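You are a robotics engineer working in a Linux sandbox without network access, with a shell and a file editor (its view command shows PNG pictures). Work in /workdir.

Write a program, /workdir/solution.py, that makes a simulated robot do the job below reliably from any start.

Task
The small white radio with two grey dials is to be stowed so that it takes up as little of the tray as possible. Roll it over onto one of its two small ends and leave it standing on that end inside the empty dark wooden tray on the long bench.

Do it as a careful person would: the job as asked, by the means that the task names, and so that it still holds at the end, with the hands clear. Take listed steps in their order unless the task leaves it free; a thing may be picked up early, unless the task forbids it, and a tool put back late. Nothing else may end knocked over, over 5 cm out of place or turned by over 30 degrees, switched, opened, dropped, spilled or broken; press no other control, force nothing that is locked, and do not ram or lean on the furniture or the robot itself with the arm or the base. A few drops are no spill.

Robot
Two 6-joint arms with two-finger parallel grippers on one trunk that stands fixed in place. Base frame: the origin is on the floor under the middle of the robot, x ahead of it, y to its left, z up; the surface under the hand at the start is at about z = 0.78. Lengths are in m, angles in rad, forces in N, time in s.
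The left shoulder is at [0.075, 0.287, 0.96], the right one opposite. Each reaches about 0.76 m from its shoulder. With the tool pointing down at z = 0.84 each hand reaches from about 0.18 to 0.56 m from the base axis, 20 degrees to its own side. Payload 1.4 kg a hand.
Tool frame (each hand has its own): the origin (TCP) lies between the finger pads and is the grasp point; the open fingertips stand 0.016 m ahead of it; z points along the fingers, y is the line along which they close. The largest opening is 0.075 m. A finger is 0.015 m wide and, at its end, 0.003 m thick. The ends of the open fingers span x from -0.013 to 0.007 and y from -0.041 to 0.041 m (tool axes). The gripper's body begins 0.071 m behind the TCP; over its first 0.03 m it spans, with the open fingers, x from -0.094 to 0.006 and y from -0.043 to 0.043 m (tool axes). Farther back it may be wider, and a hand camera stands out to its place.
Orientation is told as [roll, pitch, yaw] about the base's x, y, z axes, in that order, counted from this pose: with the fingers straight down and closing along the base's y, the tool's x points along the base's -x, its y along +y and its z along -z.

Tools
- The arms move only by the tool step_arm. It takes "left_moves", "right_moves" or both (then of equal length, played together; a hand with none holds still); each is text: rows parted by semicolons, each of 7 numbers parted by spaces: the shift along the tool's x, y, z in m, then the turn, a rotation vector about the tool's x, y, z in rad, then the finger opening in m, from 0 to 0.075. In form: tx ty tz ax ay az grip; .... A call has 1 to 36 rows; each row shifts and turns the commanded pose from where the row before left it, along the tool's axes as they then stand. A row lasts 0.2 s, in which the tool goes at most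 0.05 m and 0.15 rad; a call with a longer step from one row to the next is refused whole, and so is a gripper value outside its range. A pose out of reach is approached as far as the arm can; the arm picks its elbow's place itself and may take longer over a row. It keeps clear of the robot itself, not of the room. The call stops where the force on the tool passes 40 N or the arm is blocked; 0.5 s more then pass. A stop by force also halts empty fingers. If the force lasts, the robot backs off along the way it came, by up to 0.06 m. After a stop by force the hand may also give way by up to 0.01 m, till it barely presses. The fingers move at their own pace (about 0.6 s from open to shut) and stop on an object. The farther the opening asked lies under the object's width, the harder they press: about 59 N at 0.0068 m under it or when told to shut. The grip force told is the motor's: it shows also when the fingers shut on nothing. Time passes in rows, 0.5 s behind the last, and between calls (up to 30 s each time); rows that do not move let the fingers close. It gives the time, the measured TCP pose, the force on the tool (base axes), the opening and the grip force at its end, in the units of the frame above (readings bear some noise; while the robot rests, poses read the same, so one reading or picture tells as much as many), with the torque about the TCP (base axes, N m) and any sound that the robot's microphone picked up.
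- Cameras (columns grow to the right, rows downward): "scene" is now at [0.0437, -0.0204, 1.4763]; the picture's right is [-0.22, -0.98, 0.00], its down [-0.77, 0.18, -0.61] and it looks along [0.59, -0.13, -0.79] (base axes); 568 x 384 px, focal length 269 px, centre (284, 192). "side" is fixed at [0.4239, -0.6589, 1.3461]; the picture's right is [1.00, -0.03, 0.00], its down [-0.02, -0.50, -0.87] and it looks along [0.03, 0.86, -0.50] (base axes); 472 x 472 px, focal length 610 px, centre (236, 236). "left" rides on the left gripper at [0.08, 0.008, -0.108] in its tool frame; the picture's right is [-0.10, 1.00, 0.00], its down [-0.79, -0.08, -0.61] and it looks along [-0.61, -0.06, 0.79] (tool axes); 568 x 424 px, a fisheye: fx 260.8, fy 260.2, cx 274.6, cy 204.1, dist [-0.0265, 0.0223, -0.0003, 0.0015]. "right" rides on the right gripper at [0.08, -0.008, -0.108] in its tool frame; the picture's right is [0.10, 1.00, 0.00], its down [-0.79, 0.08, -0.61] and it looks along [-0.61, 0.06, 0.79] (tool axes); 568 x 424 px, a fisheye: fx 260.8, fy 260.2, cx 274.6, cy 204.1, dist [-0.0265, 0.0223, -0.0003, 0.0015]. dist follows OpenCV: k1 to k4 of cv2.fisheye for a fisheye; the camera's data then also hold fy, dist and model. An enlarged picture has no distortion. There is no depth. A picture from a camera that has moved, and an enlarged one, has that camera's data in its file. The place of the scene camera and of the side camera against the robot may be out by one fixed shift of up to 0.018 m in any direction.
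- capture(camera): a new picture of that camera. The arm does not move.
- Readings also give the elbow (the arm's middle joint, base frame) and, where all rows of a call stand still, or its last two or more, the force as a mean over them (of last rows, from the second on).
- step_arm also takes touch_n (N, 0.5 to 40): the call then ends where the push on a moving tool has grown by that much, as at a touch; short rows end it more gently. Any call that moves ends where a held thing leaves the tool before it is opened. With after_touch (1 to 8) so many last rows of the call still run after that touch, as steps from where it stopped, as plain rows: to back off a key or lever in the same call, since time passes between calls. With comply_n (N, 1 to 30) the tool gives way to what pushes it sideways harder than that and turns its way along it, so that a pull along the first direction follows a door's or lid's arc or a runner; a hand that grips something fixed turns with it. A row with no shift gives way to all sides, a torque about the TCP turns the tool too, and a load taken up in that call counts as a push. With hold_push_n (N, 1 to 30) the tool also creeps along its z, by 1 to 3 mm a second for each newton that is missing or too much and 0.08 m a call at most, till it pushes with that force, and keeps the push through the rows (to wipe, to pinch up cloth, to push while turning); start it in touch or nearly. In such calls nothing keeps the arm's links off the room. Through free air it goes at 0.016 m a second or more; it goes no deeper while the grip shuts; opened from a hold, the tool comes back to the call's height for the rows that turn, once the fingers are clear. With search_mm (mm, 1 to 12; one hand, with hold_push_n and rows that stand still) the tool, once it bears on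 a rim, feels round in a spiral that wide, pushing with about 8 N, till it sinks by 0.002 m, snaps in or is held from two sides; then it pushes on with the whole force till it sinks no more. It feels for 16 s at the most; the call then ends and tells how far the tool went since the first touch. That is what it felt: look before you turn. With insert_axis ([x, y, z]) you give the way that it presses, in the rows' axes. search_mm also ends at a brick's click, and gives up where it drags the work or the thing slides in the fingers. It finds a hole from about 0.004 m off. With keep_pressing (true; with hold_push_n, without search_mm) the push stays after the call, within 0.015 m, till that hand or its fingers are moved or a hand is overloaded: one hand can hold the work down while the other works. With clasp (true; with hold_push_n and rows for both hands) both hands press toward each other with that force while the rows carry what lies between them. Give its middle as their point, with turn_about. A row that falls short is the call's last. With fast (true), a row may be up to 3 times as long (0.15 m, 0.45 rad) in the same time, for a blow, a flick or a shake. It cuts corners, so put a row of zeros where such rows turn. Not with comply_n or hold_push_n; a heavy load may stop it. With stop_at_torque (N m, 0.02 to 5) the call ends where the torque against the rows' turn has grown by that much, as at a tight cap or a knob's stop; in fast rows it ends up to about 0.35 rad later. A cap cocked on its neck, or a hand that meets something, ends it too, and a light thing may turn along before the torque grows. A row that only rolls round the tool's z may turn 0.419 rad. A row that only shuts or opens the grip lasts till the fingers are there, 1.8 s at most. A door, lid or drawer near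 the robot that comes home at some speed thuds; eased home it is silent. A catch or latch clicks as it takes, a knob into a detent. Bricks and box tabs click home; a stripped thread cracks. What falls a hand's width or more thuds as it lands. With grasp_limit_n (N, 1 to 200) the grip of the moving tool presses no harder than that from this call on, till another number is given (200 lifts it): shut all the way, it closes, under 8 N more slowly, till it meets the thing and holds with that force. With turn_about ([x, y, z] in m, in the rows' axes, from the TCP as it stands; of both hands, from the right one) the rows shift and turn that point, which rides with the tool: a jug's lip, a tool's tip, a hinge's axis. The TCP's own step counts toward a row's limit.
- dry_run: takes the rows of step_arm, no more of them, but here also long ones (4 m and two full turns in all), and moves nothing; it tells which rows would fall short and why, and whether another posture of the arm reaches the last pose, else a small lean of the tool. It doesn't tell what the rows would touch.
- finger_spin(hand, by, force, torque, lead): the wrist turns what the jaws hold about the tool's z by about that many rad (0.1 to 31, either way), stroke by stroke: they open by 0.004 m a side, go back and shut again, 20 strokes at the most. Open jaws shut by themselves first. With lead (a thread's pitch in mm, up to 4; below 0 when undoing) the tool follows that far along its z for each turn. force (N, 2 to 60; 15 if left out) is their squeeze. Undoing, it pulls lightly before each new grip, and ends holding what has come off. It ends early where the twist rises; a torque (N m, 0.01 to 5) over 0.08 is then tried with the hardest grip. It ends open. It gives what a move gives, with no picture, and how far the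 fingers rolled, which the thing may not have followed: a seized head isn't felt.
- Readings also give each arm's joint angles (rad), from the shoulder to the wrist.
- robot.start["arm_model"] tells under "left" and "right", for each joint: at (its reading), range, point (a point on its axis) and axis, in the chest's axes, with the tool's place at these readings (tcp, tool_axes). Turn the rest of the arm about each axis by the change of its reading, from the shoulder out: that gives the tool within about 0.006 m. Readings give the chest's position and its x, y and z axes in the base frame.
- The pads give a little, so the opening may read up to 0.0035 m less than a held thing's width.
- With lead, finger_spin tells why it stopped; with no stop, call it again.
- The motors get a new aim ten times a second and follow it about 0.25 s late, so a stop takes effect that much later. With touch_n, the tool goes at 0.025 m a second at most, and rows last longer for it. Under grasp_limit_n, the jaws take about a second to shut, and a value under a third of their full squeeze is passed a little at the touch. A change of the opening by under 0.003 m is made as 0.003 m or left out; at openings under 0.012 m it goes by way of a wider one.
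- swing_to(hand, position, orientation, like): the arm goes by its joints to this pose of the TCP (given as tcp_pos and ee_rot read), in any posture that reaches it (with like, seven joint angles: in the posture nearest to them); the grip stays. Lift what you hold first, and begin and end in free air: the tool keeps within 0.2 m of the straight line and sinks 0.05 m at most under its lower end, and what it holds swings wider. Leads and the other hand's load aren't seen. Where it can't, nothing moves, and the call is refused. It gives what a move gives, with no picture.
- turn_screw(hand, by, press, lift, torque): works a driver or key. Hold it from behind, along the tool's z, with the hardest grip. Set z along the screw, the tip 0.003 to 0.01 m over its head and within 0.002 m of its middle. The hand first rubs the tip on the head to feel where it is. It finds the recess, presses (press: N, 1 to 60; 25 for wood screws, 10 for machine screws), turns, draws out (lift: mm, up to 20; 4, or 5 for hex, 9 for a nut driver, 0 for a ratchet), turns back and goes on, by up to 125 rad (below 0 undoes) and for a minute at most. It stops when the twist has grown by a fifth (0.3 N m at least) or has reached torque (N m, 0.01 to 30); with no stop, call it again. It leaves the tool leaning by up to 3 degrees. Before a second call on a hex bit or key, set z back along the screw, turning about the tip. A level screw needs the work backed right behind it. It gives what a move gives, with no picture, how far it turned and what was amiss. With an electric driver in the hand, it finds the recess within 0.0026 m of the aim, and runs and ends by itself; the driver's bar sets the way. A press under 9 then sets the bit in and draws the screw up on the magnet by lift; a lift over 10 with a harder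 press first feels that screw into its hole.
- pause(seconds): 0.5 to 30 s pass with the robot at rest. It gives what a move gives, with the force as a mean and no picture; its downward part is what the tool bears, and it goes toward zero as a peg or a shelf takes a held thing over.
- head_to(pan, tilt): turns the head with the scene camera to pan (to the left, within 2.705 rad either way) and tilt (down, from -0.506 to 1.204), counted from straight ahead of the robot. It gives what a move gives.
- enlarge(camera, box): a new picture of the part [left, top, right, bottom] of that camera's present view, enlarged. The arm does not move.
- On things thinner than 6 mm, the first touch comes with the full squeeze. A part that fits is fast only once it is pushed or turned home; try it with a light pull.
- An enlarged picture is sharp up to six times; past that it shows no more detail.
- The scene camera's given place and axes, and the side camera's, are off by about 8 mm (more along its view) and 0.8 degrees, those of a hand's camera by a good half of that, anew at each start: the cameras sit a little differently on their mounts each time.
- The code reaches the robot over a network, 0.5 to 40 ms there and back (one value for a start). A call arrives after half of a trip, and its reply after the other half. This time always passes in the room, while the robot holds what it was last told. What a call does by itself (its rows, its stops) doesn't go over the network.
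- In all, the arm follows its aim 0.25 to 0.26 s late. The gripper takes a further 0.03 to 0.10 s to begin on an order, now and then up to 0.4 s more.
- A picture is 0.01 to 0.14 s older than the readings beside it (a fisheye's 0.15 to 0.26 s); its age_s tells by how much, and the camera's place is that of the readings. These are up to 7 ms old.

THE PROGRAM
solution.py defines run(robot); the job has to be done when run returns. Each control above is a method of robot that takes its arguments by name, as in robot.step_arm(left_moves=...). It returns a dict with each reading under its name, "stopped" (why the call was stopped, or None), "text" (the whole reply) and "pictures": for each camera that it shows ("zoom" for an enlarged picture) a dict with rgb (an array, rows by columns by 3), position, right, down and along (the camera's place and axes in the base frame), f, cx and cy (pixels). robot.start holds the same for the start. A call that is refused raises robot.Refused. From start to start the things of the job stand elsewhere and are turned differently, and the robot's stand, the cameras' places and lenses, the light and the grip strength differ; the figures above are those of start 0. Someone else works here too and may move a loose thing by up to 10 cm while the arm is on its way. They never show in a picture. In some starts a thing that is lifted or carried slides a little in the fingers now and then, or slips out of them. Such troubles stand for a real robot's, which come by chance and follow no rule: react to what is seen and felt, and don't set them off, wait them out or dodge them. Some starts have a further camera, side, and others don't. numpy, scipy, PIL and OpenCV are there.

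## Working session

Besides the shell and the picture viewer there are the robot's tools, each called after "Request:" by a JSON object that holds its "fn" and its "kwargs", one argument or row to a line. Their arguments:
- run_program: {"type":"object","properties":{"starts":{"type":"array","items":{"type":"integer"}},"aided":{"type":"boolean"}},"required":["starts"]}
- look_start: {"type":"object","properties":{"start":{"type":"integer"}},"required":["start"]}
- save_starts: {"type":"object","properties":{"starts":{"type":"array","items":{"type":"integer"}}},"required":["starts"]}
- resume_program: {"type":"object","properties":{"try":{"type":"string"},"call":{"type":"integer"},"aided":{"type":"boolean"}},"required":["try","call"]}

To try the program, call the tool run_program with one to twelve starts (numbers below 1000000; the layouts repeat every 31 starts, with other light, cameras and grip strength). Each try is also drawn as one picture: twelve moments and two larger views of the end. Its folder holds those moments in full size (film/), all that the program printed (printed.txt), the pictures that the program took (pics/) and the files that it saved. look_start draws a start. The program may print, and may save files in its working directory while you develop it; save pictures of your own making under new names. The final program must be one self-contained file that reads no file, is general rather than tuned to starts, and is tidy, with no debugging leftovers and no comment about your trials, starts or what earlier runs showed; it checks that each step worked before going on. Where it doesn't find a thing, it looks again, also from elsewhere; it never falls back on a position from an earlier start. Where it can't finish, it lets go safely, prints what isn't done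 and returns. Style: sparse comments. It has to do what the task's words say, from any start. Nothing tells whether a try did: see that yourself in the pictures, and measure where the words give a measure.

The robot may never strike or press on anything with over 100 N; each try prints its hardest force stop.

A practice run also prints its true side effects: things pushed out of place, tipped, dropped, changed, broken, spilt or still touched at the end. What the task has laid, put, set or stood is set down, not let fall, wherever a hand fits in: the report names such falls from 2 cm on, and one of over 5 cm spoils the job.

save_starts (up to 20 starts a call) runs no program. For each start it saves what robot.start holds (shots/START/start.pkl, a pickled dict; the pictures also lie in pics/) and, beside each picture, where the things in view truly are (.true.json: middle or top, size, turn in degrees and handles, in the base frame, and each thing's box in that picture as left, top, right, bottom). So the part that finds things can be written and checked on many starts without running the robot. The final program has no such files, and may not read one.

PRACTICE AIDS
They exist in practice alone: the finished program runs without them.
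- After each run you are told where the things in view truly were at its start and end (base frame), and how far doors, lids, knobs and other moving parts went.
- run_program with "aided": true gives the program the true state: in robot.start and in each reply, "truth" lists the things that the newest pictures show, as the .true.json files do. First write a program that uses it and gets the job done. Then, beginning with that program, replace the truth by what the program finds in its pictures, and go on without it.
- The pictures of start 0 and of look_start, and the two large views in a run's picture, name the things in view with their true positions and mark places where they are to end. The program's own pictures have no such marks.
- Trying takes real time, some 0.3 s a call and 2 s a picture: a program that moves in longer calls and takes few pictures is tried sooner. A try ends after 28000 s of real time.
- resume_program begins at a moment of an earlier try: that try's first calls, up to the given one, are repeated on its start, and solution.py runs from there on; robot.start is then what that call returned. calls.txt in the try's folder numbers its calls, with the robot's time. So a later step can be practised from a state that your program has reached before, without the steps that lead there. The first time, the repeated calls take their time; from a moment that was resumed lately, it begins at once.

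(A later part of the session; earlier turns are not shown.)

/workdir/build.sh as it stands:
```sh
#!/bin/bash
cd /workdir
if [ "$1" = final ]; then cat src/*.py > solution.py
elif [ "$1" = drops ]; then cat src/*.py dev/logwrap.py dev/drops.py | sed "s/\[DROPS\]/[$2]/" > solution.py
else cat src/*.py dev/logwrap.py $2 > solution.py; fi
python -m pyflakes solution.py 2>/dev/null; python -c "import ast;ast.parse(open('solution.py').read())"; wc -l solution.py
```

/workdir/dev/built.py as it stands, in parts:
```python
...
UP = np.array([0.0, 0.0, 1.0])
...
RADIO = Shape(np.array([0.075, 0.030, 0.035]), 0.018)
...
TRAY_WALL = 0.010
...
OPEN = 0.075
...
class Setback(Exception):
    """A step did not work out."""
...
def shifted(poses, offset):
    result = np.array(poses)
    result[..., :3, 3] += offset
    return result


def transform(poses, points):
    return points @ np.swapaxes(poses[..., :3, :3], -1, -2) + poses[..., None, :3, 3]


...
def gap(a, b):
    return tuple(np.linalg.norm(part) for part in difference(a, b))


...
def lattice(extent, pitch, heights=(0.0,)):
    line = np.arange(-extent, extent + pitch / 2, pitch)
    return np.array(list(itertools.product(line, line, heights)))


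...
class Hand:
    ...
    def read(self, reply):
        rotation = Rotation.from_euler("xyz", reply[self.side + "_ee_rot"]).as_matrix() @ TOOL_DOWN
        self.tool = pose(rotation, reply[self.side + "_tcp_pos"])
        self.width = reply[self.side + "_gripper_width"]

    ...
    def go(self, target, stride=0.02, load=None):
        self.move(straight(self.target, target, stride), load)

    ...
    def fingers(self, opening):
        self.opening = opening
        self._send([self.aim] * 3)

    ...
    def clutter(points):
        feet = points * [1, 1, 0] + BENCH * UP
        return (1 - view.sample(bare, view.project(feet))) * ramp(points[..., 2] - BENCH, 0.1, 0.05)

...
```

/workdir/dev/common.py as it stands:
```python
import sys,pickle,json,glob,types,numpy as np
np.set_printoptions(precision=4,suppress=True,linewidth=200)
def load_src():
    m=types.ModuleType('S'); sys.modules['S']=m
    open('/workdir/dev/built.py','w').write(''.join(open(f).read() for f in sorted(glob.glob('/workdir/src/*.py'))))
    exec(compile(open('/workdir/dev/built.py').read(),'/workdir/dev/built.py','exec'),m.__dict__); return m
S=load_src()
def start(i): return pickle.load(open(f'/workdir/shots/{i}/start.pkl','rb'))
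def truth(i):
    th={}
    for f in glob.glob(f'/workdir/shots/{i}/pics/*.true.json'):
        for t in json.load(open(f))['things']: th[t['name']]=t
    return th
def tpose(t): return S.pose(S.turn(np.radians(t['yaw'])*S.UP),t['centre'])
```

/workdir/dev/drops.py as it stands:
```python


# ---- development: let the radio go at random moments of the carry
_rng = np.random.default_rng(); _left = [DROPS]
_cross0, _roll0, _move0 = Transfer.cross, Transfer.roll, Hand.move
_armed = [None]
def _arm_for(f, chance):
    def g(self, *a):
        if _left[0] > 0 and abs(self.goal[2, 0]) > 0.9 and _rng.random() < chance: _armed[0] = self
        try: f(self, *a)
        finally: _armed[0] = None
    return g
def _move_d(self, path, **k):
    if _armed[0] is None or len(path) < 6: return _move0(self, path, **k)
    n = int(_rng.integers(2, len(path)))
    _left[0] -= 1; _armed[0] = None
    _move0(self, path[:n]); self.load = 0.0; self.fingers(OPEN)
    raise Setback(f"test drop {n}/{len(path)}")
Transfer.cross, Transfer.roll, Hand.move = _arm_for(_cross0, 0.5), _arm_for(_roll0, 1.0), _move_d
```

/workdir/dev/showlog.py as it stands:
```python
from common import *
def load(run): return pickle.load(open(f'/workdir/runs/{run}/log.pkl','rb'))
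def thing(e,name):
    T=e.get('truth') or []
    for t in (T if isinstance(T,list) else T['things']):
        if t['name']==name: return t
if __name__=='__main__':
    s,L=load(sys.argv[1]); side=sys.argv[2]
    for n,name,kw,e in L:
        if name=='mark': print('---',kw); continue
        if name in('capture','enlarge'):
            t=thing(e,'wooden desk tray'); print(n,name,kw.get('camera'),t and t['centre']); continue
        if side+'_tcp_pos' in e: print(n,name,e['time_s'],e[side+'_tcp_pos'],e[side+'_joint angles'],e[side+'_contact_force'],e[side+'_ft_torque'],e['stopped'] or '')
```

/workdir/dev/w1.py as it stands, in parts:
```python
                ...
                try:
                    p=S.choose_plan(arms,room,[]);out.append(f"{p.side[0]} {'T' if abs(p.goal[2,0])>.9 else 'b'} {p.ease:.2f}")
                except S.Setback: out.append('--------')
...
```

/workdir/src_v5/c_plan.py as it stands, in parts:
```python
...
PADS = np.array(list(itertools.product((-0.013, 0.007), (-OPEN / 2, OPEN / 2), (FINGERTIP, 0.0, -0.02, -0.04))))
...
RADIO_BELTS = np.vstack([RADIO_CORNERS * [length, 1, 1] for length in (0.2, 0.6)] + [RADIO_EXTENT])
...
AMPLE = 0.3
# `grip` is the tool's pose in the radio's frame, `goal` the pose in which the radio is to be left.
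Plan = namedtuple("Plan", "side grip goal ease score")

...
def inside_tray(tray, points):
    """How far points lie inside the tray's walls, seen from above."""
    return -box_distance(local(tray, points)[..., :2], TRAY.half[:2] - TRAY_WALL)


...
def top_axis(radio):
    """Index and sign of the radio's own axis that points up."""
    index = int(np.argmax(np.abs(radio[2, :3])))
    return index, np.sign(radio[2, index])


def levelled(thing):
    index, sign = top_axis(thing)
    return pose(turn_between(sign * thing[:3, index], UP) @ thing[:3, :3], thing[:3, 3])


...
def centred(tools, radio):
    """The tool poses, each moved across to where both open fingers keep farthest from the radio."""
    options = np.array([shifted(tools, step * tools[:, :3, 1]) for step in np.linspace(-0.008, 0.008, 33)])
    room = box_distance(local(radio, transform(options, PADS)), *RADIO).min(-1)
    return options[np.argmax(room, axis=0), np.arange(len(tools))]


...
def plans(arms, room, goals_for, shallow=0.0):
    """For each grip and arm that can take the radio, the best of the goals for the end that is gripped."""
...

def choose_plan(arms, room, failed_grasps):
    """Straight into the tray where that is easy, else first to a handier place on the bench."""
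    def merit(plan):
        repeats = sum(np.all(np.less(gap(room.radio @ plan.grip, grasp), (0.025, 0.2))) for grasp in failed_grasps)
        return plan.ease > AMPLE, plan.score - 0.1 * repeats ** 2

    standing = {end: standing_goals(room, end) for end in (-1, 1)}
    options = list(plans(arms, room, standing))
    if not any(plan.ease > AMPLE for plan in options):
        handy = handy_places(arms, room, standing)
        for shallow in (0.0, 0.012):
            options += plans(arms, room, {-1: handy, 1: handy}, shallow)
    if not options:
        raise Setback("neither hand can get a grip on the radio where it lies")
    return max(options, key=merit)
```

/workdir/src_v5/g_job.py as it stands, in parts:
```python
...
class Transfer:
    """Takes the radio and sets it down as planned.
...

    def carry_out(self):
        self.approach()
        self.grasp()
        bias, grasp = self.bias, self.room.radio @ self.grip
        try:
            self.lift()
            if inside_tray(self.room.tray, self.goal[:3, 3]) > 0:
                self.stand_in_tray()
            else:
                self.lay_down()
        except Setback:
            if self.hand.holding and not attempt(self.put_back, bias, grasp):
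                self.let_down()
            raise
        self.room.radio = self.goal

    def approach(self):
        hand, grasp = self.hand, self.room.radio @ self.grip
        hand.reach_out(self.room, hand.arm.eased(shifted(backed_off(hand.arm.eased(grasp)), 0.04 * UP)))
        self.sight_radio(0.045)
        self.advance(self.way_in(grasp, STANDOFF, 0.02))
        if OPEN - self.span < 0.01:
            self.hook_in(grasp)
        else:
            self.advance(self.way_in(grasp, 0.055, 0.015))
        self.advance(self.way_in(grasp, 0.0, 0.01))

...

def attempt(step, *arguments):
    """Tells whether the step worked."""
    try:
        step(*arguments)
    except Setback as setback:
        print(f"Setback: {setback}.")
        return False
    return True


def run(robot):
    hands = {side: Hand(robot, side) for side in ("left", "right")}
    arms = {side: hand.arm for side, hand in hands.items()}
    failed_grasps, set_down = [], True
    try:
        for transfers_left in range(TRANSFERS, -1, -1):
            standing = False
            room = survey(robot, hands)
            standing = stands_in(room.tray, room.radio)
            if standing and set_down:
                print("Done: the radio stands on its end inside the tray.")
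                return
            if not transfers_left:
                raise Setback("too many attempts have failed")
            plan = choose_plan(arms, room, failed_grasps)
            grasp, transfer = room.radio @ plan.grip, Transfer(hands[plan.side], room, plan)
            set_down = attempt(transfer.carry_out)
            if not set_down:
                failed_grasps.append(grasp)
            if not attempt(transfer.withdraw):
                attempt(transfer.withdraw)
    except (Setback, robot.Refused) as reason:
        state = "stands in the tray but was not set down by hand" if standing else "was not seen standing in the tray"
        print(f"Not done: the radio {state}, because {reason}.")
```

```bash
cd /workdir && cat dev/ed.py && python - <<'EOF'
import re
def sub(path, old, new):
    s=open(path).read(); assert s.count(old)==1,(path,old,s.count(old)); open(path,'w').write(s.replace(old,new))
P='src/c_plan.py'
sub(P,'''Plan = namedtuple("Plan", "side grip goal ease score")''','''Plan = namedtuple("Plan", "side grip goal ease score drags", defaults=[False])''')
sub(P,'''def choose_plan(arms, room, failed_grasps):
    """Straight into the tray where that is easy, else first to a handier place on the bench."""
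''','''def drags(arms, room):
    """Plans that slide the radio off a wall. Their grips hover over the radio's top."""
    index, _ = top_axis(room.radio)
    shifts = lattice(0.04, 0.01)
    places = np.array([shifted(room.radio, shift) for shift in shifts])
    around = transform(places, RADIO_BELTS)
    walls = inside_tray(room.tray, around) + TRAY_WALL / 2
    walls = np.minimum((walls * np.sign(walls[len(places) // 2].mean())).min(-1), 0.05)
    merits = 30 * walls - 5 * np.linalg.norm(shifts, axis=1) - room.clutter(around * [1, 1, 0]).max(-1)
    better = walls > walls[len(places) // 2] + 0.015
    if index == 0 or not better.any():
        return []
    goals = dict.fromkeys((-1, 1), (places[better], merits[better]))
    return [plan._replace(score=plan.score - plan.grip[0, 2] ** 2, drags=True)
            for plan in plans(arms, room, goals, RADIO.half[index] + 0.02) if abs(plan.grip[0, 2]) < 0.75]


def choose_plan(arms, room, failed_grasps):
    """Straight into the tray where that is easy, else first to a handier place on the bench or off a wall."""
''')
sub(P,'''    if not options:
        raise Setback("neither''','''    flat = gap(levelled(room.radio), room.radio)[1] < 0.01
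    if not any(plan.ease > AMPLE * flat for plan in options):
        options += drags(arms, room)
    if not options:
        raise Setback("neither''')
J='src/g_job.py'
sub(J,'''    def carry_out(self):
        self.approach()
''','''    def carry_out(self):
        self.approach(tight=OPEN - self.span < 0.01)
''')
sub(J,'''    def approach(self):''','''    def approach(self, tight):''')
sub(J,'''        if OPEN - self.span < 0.01:
            self.hook_in''','''        if tight:
            self.hook_in''')
sub(J,'''def attempt(step, *arguments):''','''class Drag(Transfer):
    """Pinches the radio by its rounded upper edges and slides it off a wall that leaves no room for a finger."""

    def carry_out(self):
        hand, radio = self.hand, self.room.radio
        self.approach(tight=False)
        index, sign = top_axis(radio)
        up = sign * (self.bias @ radio)[:3, index]
        above = ((transform(hand.tool, PADS) - (self.bias @ radio)[:3, 3]) @ up).min() - RADIO.half[index]
        hand.fingers(self.span - 0.003)
        pinch = centred(shifted(hand.tool, -(above + 0.015) * up)[None], self.bias @ radio)[0]
        hand.go(shifted(hand.target, (pinch - hand.tool)[:3, 3]), 0.004)
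        hand.fingers(self.span - 0.016)
        if hand.width < self.span - 0.014:
            raise Setback("the fingers found no hold on the radio's edges")
        hand.go(shifted(hand.target, (self.bias @ (self.goal - radio))[:3, 3] + 0.004 * UP), 0.005)
        self.room.radio = self.goal


def attempt(step, *arguments):''')
sub(J,'''            grasp, transfer = room.radio @ plan.grip, Transfer(hands[plan.side], room, plan)
''','''            grasp = room.radio @ plan.grip
            transfer = (Drag if plan.drags else Transfer)(hands[plan.side], room, plan)
''')
EOF
sed -i "s/{'T' if abs(p.goal\[2,0\])>.9 else 'b'} {p.ease:.2f}/{'D' if p.drags else 'T' if abs(p.goal[2,0])>.9 else 'b'} {p.ease:.2f} l{np.degrees(np.arcsin(abs(p.grip[0,2]))):.0f} o{p.grip[0,3]*1000:.0f} {np.round((p.goal-room.radio)[:2,3]*1000) if p.drags else ''}/" dev/w1.py
cd dev && (OMP_NUM_THREADS=1 timeout 570 python w1.py outR outFar > w1a.txt & sleep 3; OMP_NUM_THREADS=1 timeout 565 python w1.py inR inNear > w1b.txt; wait); cat w1a.txt w1b.txt
```

```text
def sub(f,a,b):
    f='/workdir/src/'+f;s=open(f).read(); assert s.count(a)==1,(f,a,s.count(a)); open(f,'w').write(s.replace(a,b))
def between(f,a,b,new):
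    f='/workdir/src/'+f;s=open(f).read(); i=s.index(a); j=s.index(b,i); open(f,'w').write(s[:i]+new+s[j:])
outR up 0 ['r D 0.82 l20 o0 [-20. -40.]', 'r D 0.82 l20 o0 [-20. -40.]', 'r D 0.84 l20 o0 [-10. -40.]', 'r D 0.96 l20 o0 [-20. -30.]'] 10.0s
outR up 8 ['r D 0.82 l20 o0 [  0. -40.]', 'r D 0.86 l20 o0 [  0. -40.]', 'r D 0.96 l20 o0 [  0. -40.]', 'l T 0.31 l55 o-10 '] 1.3s
outR base 0 ['r D 0.32 l20 o0 [  0. -40.]', 'r D 0.34 l20 o0 [  0. -40.]', 'r D 0.45 l20 o0 [  0. -30.]', 'r D 0.72 l20 o0 [  0. -30.]'] 6.8s
outR base 8 ['r D 0.35 l20 o0 [  0. -40.]', 'r D 0.50 l20 o0 [  0. -40.]', 'l b 0.35 l25 o-20 ', 'l T 0.50 l50 o-10 '] 0.6s
outR dial 0 ['r D 0.57 l20 o-0 [  0. -40.]', 'r b 0.40 l5 o0 ', 'l T 0.30 l40 o-0 ', 'l T 0.74 l30 o-0 '] 0.3s
outR dial 8 ['l b 0.46 l35 o-20 ', 'l T 0.59 l35 o-10 ', 'l T 0.87 l35 o-10 ', 'l T 0.91 l35 o-10 '] 0.3s
outFar up 0 ['--------', '--------', '--------', '--------'] 7.8s
outFar up 8 ['--------', '--------', '--------', 'l b 0.01 l50 o0 '] 7.6s
outFar base 0 ['--------', '--------', '--------', '--------'] 3.7s
outFar base 8 ['--------', '--------', '--------', '--------'] 3.9s
outFar dial 0 ['--------', '--------', '--------', '--------'] 2.3s
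outFar dial 8 ['--------', '--------', '--------', '--------'] 2.2s
inR up 0 ['l D 1.00 l20 o0 [ 0. 40.]', 'l D 1.00 l20 o0 [ 0. 40.]', 'l D 1.00 l20 o0 [ 0. 30.]', 'l D 1.00 l20 o0 [ 0. 30.]'] 10.6s
inR up 8 ['l D 1.00 l20 o0 [ 0. 40.]', 'l D 1.00 l20 o0 [ 0. 40.]', 'l b 0.31 l10 o-40 ', 'l T 0.53 l15 o-20 '] 1.3s
inR base 0 ['l D 0.52 l20 o0 [ 0. 40.]', 'l D 0.54 l20 o0 [ 0. 40.]', 'l D 0.63 l20 o0 [ 0. 30.]', 'l D 0.86 l20 o0 [ 0. 30.]'] 6.3s
inR base 8 ['l D 0.55 l20 o0 [ 0. 40.]', 'l D 0.68 l20 o0 [ 0. 40.]', 'l b 0.32 l10 o-10 ', 'l b 0.40 l20 o0 '] 5.2s
inR dial 0 ['l D 0.73 l15 o0 [ 0. 40.]', 'l b 0.30 l25 o0 ', 'l T 0.47 l30 o0 ', 'l T 0.66 l30 o0 '] 0.3s
inR dial 8 ['l D 0.93 l20 o0 [ 0. 40.]', 'l T 0.37 l30 o0 ', 'l T 0.63 l30 o0 ', 'l T 0.66 l30 o0 '] 0.4s
inNear up 0 ['l D 0.91 l30 o0 [40.  0.]', 'l D 0.92 l30 o0 [30.  0.]', 'l D 0.96 l35 o0 [30.  0.]', 'l D 0.99 l35 o0 [20.  0.]'] 9.7s
inNear up 8 ['l D 0.92 l20 o10 [40.  0.]', 'l D 0.94 l20 o10 [30.  0.]', 'r b 0.30 l25 o-40 ', 'r T 0.49 l40 o-30 '] 1.1s
inNear base 0 ['l D 0.47 l15 o0 [40.  0.]', 'l D 0.48 l15 o0 [30.  0.]', 'l D 0.58 l15 o0 [30.  0.]', 'l D 0.81 l20 o0 [20.  0.]'] 5.2s
inNear base 8 ['l D 0.49 l15 o0 [40.  0.]', 'l D 0.61 l15 o0 [30.  0.]', 'r b 0.41 l30 o-20 ', 'r T 0.52 l30 o-10 '] 0.3s
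inNear dial 0 ['l D 0.67 l20 o0 [40.  0.]', 'r b 0.30 l25 o-0 ', 'l T 0.47 l30 o0 ', 'l T 0.72 l30 o0 '] 0.3s
inNear dial 8 ['r b 0.51 l35 o-20 ', 'r T 0.56 l30 o-10 ', 'l T 0.63 l30 o0 ', 'l T 0.70 l30 o0 '] 0.2s
```

```bash
cd /workdir && ./build.sh && cat dev/mkreplay.py | head -20; sed -n 1,60p dev/aided1.py | head -20
```

```text
1399 solution.py
from sag import *
run,side,a,b=sys.argv[1],sys.argv[2],int(sys.argv[3]),int(sys.argv[4]);split=len(sys.argv)>5
s,L=load(run);calls=[]
for n,name,kw,e in L:
    if name=='step_arm' and a<=n<=b:
        rows=kw[side+'_moves'].split(';')
        calls+= [(n,r) for r in rows] if split else [(n,';'.join(rows))]
open('../solution.py','w').write(f'''
def run(robot):
    for n, rows in {calls!r}:
        r = robot.step_arm({side}_moves=rows)
        c = robot.capture(camera="{side}")
        t = [t for t in c['truth'] if t['name'] == 'battery radio']
        print(n, r['time_s'], r['{side}_tcp_pos'], r['{side}_gripper_width'], r['{side}_grip_force'], t and (t[0]['centre'], t[0]['yaw'], t[0]['tilt'], t[0]['foot_top_z'][0]), r['stopped'])
''')

def true_thing(reply, name):
    for t in reply.get('truth', []):
        if t['name'] == name: return t
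def tp(t): return pose(turn(np.radians(t['yaw'])*UP), t['centre'])
def zoom(robot, p, c, size):
    d = np.array(c)-p['position']; z = d@p['along']
    u = p['cx']+p['f']*(d@p['right'])/z; v = p['cy']+p['f']*(d@p['down'])/z; h = p['f']*size/z
    return robot.enlarge(camera='scene', box=[int(u-h*1.4), int(v-h), int(u+h*1.4), int(v+h)])
def tell(tag, r, hand):
    t = true_thing(r, 'battery radio')
    if tag in ('shut','lifted','low','down','open'): print(tag, hand.width, t and (t['tilt'], t['foot_top_z'][0]), t and np.round(transform(np.linalg.inv(hand.tool), np.array([t['centre']]))[0], 3), 'off', np.round(gap(hand.target, hand.tool), 3))
def run(robot):
    hands = {s: Hand(robot, s) for s in ('left', 'right')}
    def park(h):
        out = 0.55 if h.side == 'left' else -0.55
        park = pose(turn(out*UP)@TOOL_DOWN, h.arm.base*[1,1,0]+[0.24*np.cos(out), 0.24*np.sin(out), 1.01])
        h.move(h.arm.path(h.target, park, 0.045, 0.14))
    for h in hands.values(): park(h)
    robot.head_to(pan=0.0, tilt=0.98)
```

Request:
{"fn": "run_program", "kwargs": {
  "starts": [96],
  "aided": true
}}

```text
start 96: the program ran to its end; ended at 458 s after 235 calls; force stops 0; side effects: none; picture: runs/040_start96/film.png
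truly, at the start (base frame, m): battery radio middle [0.58, -0.039, 0.815], turned 176.0 degrees; wooden desk tray middle [0.45, 0.15, 0.807], turned 90.0 degrees; battery radio tuning dial middle [0.547, -0.033, 0.858], turned to 0.0 degrees (shut 0.0, open 270.0); visitor badge middle [0.51, -0.28, 0.78], turned -87.0 degrees; taxi receipt middle [0.52, 0.38, 0.781], its own corners [[0.48, 0.412, 0.78], [0.475, 0.355, 0.78], [0.56, 0.348, 0.78], [0.565, 0.405, 0.78]], 100% lying open; battery radio volume dial middle [0.613, -0.039, 0.858], turned to 0.0 degrees (shut 0.0, open 240.0); top bench drawer near the plant middle [0.438, 0.33, 0.64], slid to 0.0 (shut 0.0, open 0.39)
truly, at the end (base frame, m): battery radio middle [0.529, -0.023, 0.815], turned 177.0 degrees; wooden desk tray middle [0.45, 0.15, 0.807], turned 90.0 degrees; postal scale tare key middle [0.502, -0.495, 0.81], slid to -0.0 (shut 0.0, open 0.002); taxi receipt middle [0.52, 0.38, 0.781], its own corners [[0.48, 0.412, 0.78], [0.475, 0.355, 0.78], [0.56, 0.348, 0.78], [0.565, 0.405, 0.78]], 100% lying open; visitor badge middle [0.51, -0.28, 0.78], turned -87.0 degrees; postal scale middle [0.58, -0.44, 0.799], turned -90.0 degrees; top bench drawer near the plant middle [0.438, 0.33, 0.64], slid to 0.0 (shut 0.0, open 0.39)
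truly, parts that move: battery radio tuning dial turns from 0 (shut) to 270 (open) degrees: 0 at the start, 0 to 0 on the way, 0 at the end; battery radio volume dial turns from 0 (shut) to 240 (open) degrees: 0 at the start, 0 to 0 on the way, 0 at the end; top bench drawer near the plant slides from 0 (shut) to 390 (open) mm: 0 at the start, 0 to 0 on the way, 0 at the end; postal scale tare key slides from 0 (shut) to 2 (open) mm: -0 at the start, -0 to -0 on the way, -0 at the end; two-hole punch lever turns from 0 (shut) to 50 (open) degrees: -0 at the start, -0 to -0 on the way, -0 at the end; label printer print key slides from 0 (shut) to 2 (open) mm: -0 at the start, -0 to -0 on the way, -0 at the end; label printer lid turns from 0 (shut) to 95 (open) degrees: -0 at the start, -0 to -0 on the way, -0 at the end
Setback: the right arm stopped: stopped in row 6 (right hand): the held thing left the tool; the commanded pose is now the measured one.
Setback: the fingers found no hold on the radio's edges.
Setback: the fingers found no hold on the radio's edges.
Setback: the fingers found no hold on the radio's edges.
Setback: the fingers found no hold on the radio's edges.
Setback: the fingers found no hold on the radio's edges.
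Setback: the fingers found no hold on the radio's edges.
Setback: the fingers found no hold on the radio's edges.
Not done: the radio was not seen standing in the tray, because too many attempts have failed.
```

View /workdir/runs/040_start96/film.png

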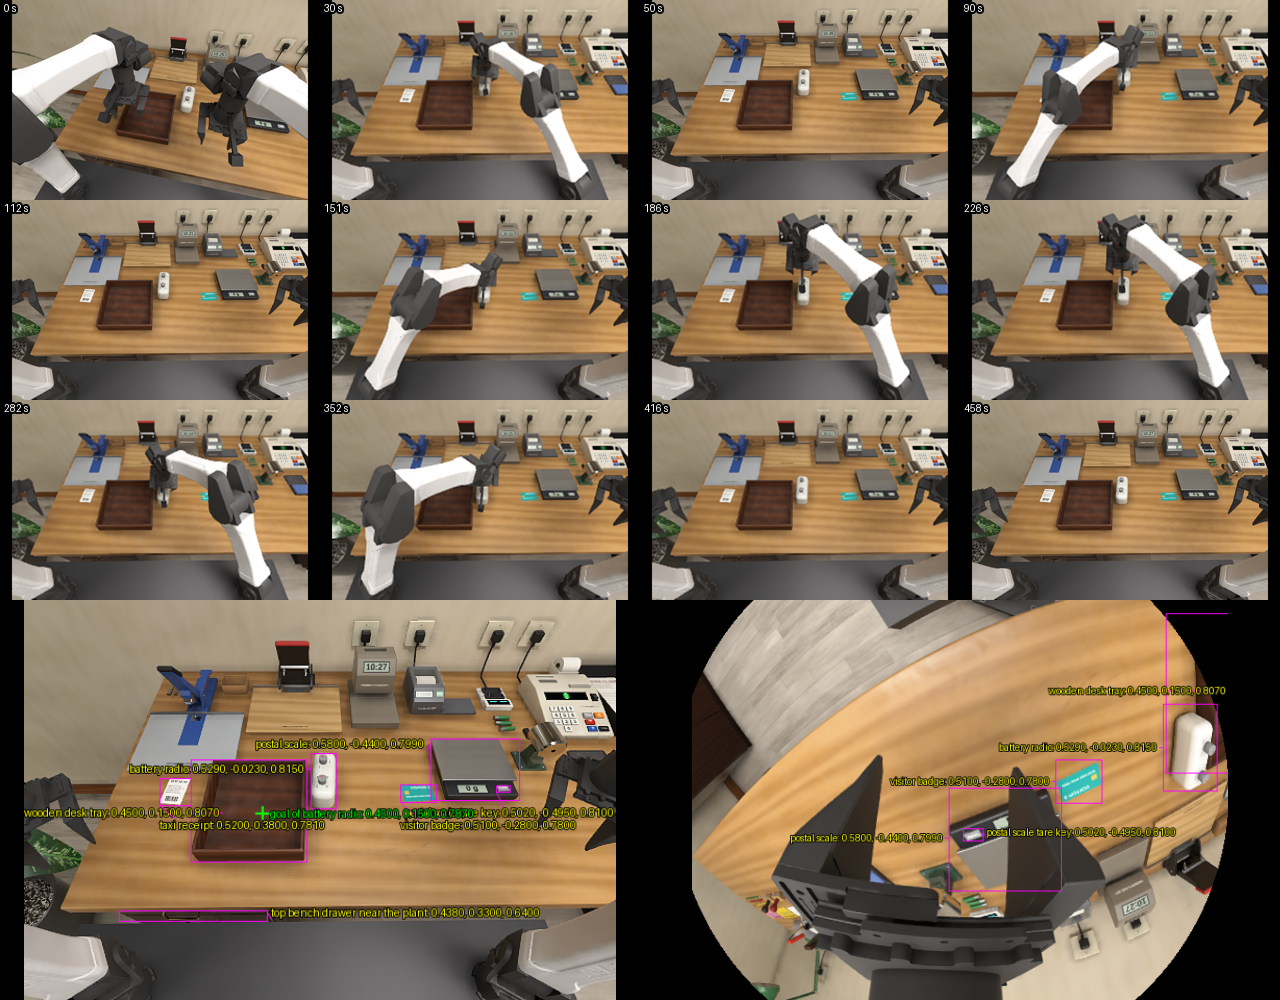

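```bash
cd /workdir/dev && cat > w2.py <<'EOF'
from showlog import *
s,L=load(sys.argv[1]); lo,hi=int(sys.argv[2]),int(sys.argv[3]); side=None
for n,name,kw,e in L:
    if name=='mark' and 'side' in e: side=e['side']
    if not lo<=n<=hi: continue
    if name=='mark':
        if kw in('approach','/approach'): print('---',kw,'grip',e['grip'][:3,3],'lean',np.degrees(np.arcsin(e['grip'][0,2])).round(),'bias',e['bias'][:3,3], 'goal',e['goal'][:3,3])
        if kw=='/survey': print('--- survey',e['room_radio'][:3,3],np.degrees(np.arctan2(*e['room_radio'][1::-1,0])).round(),e['room_radio'][2,:3],e['room_tray'][:3,3])
        if kw=='setback': print('---',e)
        continue
    t=thing(e,'battery radio'); t=t and (t['centre'],t['yaw'],t['tilt'])
    if name in('capture','enlarge'): print(n,name,kw.get('camera'),t); continue
    if side and side+'_tcp_pos' in e: print(n,name,e['time_s'],e[side+'_tcp_pos'],e[side+'_ee_rot'],e[side+'_gripper_width'],e[side+'_grip_force'],e[side+'_contact_force'],e['stopped'] or '')
EOF
python w2.py 040_start96 15 100
```

```text
15 step_arm 34.5 [0.5784, -0.0327, 0.8321] [0.035, -0.48, -0.068] 0.0599 49.7 [8.0, 6.1, 3.1] 
16 step_arm 35.7 [0.5787, -0.0314, 0.8384] [0.035, -0.485, -0.068] 0.0599 50.0 [-7.4, -4.9, -4.9] 
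17 step_arm 37.3 [0.5899, -0.0257, 0.9165] [0.134, -0.614, -0.12] 0.0 37.7 [4.6, 2.9, 1.6] stopped in row 6 (right hand): the held thing left the tool; the commanded pose is now the measured one
--- {'why': 'the right arm stopped: stopped in row 6 (right hand): the held thing left the tool; the commanded pose is now the measured one'}
--- {'why': 'the right arm stopped: stopped in row 6 (right hand): the held thing left the tool; the commanded pose is now the measured one'}
18 step_arm 39.2 [0.59, -0.0262, 0.9164] [0.134, -0.614, -0.122] 0.0746 0.1 [-3.4, -1.1, -0.9] 
19 step_arm 42.0 [0.5415, -0.0315, 0.9788] [0.124, -0.609, -0.12] 0.0746 0.0 [7.0, 3.7, 2.3] 
20 step_arm 43.1 [0.5337, -0.0326, 1.0217] [0.14, -0.626, -0.124] 0.0746 0.0 [-4.1, -2.4, -2.6] 
21 step_arm 48.7 [0.2636, -0.4267, 1.0092] [-0.007, -0.002, -0.553] 0.0746 0.1 [1.2, -0.8, 1.1] 
22 swing_to 49.4 [0.2633, -0.4258, 1.0097] [-0.007, 0.002, -0.551] 0.0746 0.0 [-2.6, 2.1, -2.6] 
23 head_to 50.4 [0.2635, -0.4259, 1.0097] [-0.007, 0.002, -0.551] 0.0746 0.0 [-1.5, 1.1, -1.1] 
24 capture scene ([0.583, -0.034, 0.815], 177.0, 0)
25 enlarge scene ([0.583, -0.034, 0.815], 177.0, 0)
--- survey [ 0.591  -0.0201  0.815 ] 177.0 [0. 0. 1.] [0.4548 0.1635 0.8075]
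--- approach grip [0.    0.    0.022] lean -45.0 bias [0. 0. 0.] goal [ 0.57  -0.04   0.815]
26 step_arm 65.0 [0.5278, -0.016, 0.9364] [0.014, -0.786, -0.065] 0.075 0.1 [-5.5, 5.1, -0.8] 
27 pause 67.0 [0.5281, -0.0165, 0.9361] [0.013, -0.787, -0.065] 0.075 0.1 [-4.1, 4.8, -0.3] 
28 capture left ([0.583, -0.034, 0.815], 177.0, 0)
29 step_arm 68.6 [0.5308, -0.0447, 0.9057] [-0.04, -0.832, -0.037] 0.075 0.0 [1.6, -1.4, 1.4] 
30 step_arm 69.3 [0.5315, -0.0438, 0.9045] [-0.039, -0.831, -0.035] 0.075 0.1 [-1.5, 2.3, 2.7] 
31 capture left ([0.583, -0.034, 0.815], 177.0, 0)
32 step_arm 71.0 [0.5556, -0.0455, 0.8865] [-0.038, -0.815, -0.038] 0.075 0.1 [-8.8, 7.7, -0.2] 
33 capture left ([0.583, -0.034, 0.815], 177.0, 0)
34 step_arm 73.6 [0.5963, -0.0479, 0.8466] [-0.049, -0.829, -0.017] 0.075 0.0 [-7.2, 4.7, 0.2] 
35 capture left ([0.583, -0.034, 0.815], 177.0, 0)
--- /approach grip [0.    0.    0.022] lean -45.0 bias [ 0.0146 -0.0536 -0.0003] goal [ 0.57  -0.04   0.815]
36 step_arm 75.9 [0.597, -0.047, 0.8463] [-0.043, -0.829, -0.019] 0.0601 50.6 [-1.6, 0.5, 0.3] 
37 step_arm 77.7 [0.5996, -0.0512, 0.858] [-0.059, -0.846, -0.007] 0.0601 49.6 [-10.1, 7.8, -5.7] 
38 step_arm 80.1 [0.6003, -0.0499, 0.9504] [-0.132, -0.916, 0.051] 0.0601 49.2 [-2.2, 2.9, -7.0] 
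39 step_arm 80.8 [0.6006, -0.0484, 0.9616] [-0.146, -0.918, 0.061] 0.0601 49.9 [9.3, -7.3, -1.6] 
40 step_arm 81.5 [0.5997, -0.0487, 0.956] [-0.147, -0.907, 0.066] 0.0601 49.1 [4.8, -3.2, -0.6] 
41 capture left ([0.587, -0.041, 0.919], 177.0, 6)
42 step_arm 82.3 [0.6005, -0.0508, 0.9512] [-0.143, -0.913, 0.061] 0.0601 50.5 [6.0, -3.5, -2.3] 
43 step_arm 84.1 [0.5727, -0.0429, 0.9478] [-0.127, -0.911, 0.033] 0.0601 49.2 [12.4, -10.5, -1.6] 
44 pause 86.1 [0.5727, -0.0429, 0.9472] [-0.126, -0.911, 0.031] 0.0601 50.0 [7.2, -5.8, -3.8] 
45 step_arm 87.9 [0.5758, -0.0435, 0.9491] [-0.037, -0.856, -0.012] 0.0601 50.2 [-5.1, 5.6, -6.2] 
46 pause 89.9 [0.5758, -0.0436, 0.9491] [-0.037, -0.856, -0.012] 0.0601 50.0 [-6.5, 6.4, -5.0] 
47 capture left ([0.563, -0.033, 0.915], 177.0, 2)
48 step_arm 92.5 [0.5763, -0.0436, 0.8701] [-0.035, -0.848, -0.014] 0.0601 49.5 [-1.1, 1.3, -0.8] 
49 step_arm 93.2 [0.574, -0.0424, 0.8592] [-0.023, -0.824, -0.03] 0.0601 50.0 [-7.9, 5.9, -4.5] 
50 step_arm 95.2 [0.5763, -0.0444, 0.8499] [-0.042, -0.848, -0.016] 0.0601 50.1 [0.6, -1.2, -2.1] 
51 step_arm 97.1 [0.5743, -0.0436, 0.846] [-0.035, -0.831, -0.023] 0.0601 49.4 [-3.3, 2.1, 1.5] 
52 step_arm 98.0 [0.5737, -0.0434, 0.8471] [-0.037, -0.831, -0.023] 0.0601 49.7 [-3.1, 2.2, -2.3] 
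53 step_arm 98.8 [0.5735, -0.0437, 0.8468] [-0.035, -0.831, -0.025] 0.0601 49.3 [-0.2, 1.2, -0.5] 
54 step_arm 99.9 [0.5723, -0.0423, 0.8456] [-0.026, -0.822, -0.03] 0.075 0.1 [-0.8, 0.8, -0.5] 
55 step_arm 103.8 [0.509, -0.0374, 0.9666] [-0.002, -0.808, -0.051] 0.075 0.1 [1.4, -0.3, -1.6] 
56 step_arm 105.0 [0.4986, -0.0371, 1.0077] [-0.009, -0.81, -0.042] 0.075 0.1 [2.7, -1.8, -1.1] 
57 step_arm 110.9 [0.2628, 0.4248, 1.0109] [0.009, -0.005, 0.539] 0.075 0.0 [-0.4, -1.1, -0.2] 
58 head_to 112.0 [0.2628, 0.4248, 1.0109] [0.009, -0.007, 0.539] 0.075 0.1 [-0.5, -0.5, -1.0] 
59 capture scene ([0.56, -0.033, 0.815], 176.0, 0)
60 enlarge scene ([0.56, -0.033, 0.815], 176.0, 0)
--- survey [ 0.5687 -0.0188  0.815 ] 177.0 [0. 0. 1.] [0.4548 0.1635 0.8075]
--- approach grip [0.    0.    0.022] lean -45.0 bias [0. 0. 0.] goal [ 0.53  -0.04   0.815]
61 step_arm 126.1 [0.5069, -0.0156, 0.9375] [0.002, -0.792, -0.054] 0.075 0.0 [-5.2, 5.5, -1.2] 
62 pause 128.2 [0.507, -0.0155, 0.9376] [0.002, -0.792, -0.054] 0.075 0.2 [-3.6, 2.6, 0.2] 
63 capture left ([0.56, -0.033, 0.815], 176.0, 0)
64 step_arm 129.7 [0.5078, -0.0434, 0.9037] [-0.035, -0.831, -0.04] 0.075 0.0 [2.5, -3.2, 2.3] 
65 step_arm 130.4 [0.5087, -0.0416, 0.9034] [-0.031, -0.829, -0.04] 0.075 0.1 [-4.4, 5.6, 0.3] 
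66 capture left ([0.56, -0.033, 0.815], 176.0, 0)
67 step_arm 132.0 [0.5326, -0.0433, 0.8855] [-0.042, -0.813, -0.035] 0.075 0.0 [-6.7, 6.3, 0.3] 
68 capture left ([0.56, -0.033, 0.815], 176.0, 0)
69 step_arm 134.5 [0.5728, -0.0463, 0.8456] [-0.051, -0.824, -0.023] 0.075 0.0 [-5.6, 4.1, 1.0] 
70 capture left ([0.56, -0.033, 0.815], 176.0, 0)
--- /approach grip [0.    0.    0.022] lean -45.0 bias [ 0.0003 -0.0509  0.0087] goal [ 0.53  -0.04   0.815]
71 step_arm 136.3 [0.5737, -0.0458, 0.8462] [-0.052, -0.826, -0.021] 0.0602 49.9 [-1.8, 0.3, 1.7] 
72 step_arm 137.4 [0.5749, -0.0467, 0.8505] [-0.053, -0.836, -0.021] 0.0602 49.4 [3.7, -3.3, -6.9] 
73 step_arm 139.5 [0.5775, -0.0477, 0.9484] [-0.075, -0.854, -0.002] 0.0602 50.0 [-6.8, 6.5, -6.7] 
74 step_arm 140.3 [0.5765, -0.0468, 0.9445] [-0.06, -0.836, -0.009] 0.0602 49.4 [3.0, -2.2, -2.3] 
75 step_arm 141.0 [0.5754, -0.0452, 0.9407] [-0.051, -0.825, -0.016] 0.0602 49.2 [-6.8, 5.1, -6.7] 
76 capture left ([0.561, -0.036, 0.908], 176.0, 0)
77 step_arm 141.8 [0.5775, -0.048, 0.9365] [-0.054, -0.838, -0.016] 0.0602 49.8 [7.5, -7.0, -4.0] 
78 step_arm 143.8 [0.5347, -0.0436, 0.9411] [-0.059, -0.839, -0.044] 0.0602 49.9 [7.4, -6.7, -2.0] 
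79 pause 145.8 [0.5346, -0.0437, 0.941] [-0.059, -0.839, -0.045] 0.0602 49.8 [7.1, -6.2, -3.4] 
80 step_arm 146.5 [0.5326, -0.0439, 0.9493] [-0.038, -0.852, -0.016] 0.0602 49.8 [-6.6, 7.4, -6.4] 
81 pause 148.5 [0.5326, -0.044, 0.9493] [-0.04, -0.852, -0.016] 0.0602 49.7 [-4.3, 5.1, -6.1] 
82 capture left ([0.521, -0.033, 0.916], 177.0, 2)
83 step_arm 151.1 [0.5358, -0.0445, 0.8691] [-0.042, -0.852, -0.012] 0.0602 50.1 [-0.9, 1.0, -1.8] 
84 step_arm 151.9 [0.5344, -0.041, 0.859] [-0.038, -0.822, -0.017] 0.0602 49.8 [-3.3, 2.0, -4.4] 
85 step_arm 153.8 [0.5363, -0.0448, 0.8492] [-0.056, -0.846, -0.009] 0.0601 49.6 [2.5, -3.5, -0.8] 
86 step_arm 155.7 [0.5336, -0.044, 0.8452] [-0.047, -0.831, -0.019] 0.0601 49.3 [-1.9, 2.0, 0.7] 
87 step_arm 156.7 [0.5336, -0.044, 0.846] [-0.047, -0.831, -0.018] 0.0601 49.8 [-2.0, 0.3, -2.1] 
88 step_arm 157.4 [0.5331, -0.0449, 0.8458] [-0.045, -0.831, -0.021] 0.0601 49.3 [-3.0, 3.8, 0.5] 
89 step_arm 159.6 [0.5335, -0.0442, 0.8461] [-0.047, -0.833, -0.017] 0.075 0.1 [-0.5, 0.1, -0.1] 
90 step_arm 163.5 [0.4685, -0.0374, 0.9649] [-0.017, -0.81, -0.037] 0.075 0.0 [0.2, 1.0, -2.8] 
91 step_arm 164.6 [0.4568, -0.0378, 1.0049] [-0.017, -0.812, -0.037] 0.075 0.1 [2.2, -2.4, -1.6] 
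92 step_arm 170.6 [0.262, 0.4265, 1.0115] [0.005, -0.01, 0.541] 0.075 0.1 [-0.5, -0.5, -1.8] 
93 head_to 171.6 [0.262, 0.4265, 1.0116] [0.006, -0.011, 0.543] 0.075 0.0 [-1.2, -1.9, -0.8] 
94 capture scene ([0.522, -0.032, 0.815], 176.0, 0)
95 enlarge scene ([0.522, -0.032, 0.815], 176.0, 0)
--- survey [ 0.5293 -0.0179  0.815 ] 177.0 [-0. -0.  1.] [0.4554 0.1639 0.8075]
--- approach grip [0.    0.    0.059] lean -30.0 bias [0. 0. 0.] goal [ 0.5293 -0.0479  0.815 ]
96 step_arm 186.2 [0.4881, -0.0154, 0.9884] [0.007, -0.525, -0.054] 0.0746 0.1 [-8.2, -5.9, -4.5] 
97 pause 188.2 [0.4884, -0.0156, 0.9887] [0.005, -0.529, -0.058] 0.0746 0.0 [-5.0, -4.9, -1.4] 
98 capture right ([0.522, -0.032, 0.815], 176.0, 0)
99 step_arm 189.6 [0.4728, -0.0207, 0.9509] [0.012, -0.538, -0.044] 0.0746 0.3 [7.4, 6.2, 1.5] 
100 step_arm 190.3 [0.4726, -0.021, 0.9524] [0.014, -0.543, -0.042] 0.0746 0.0 [3.8, 3.5, 0.1] 
```

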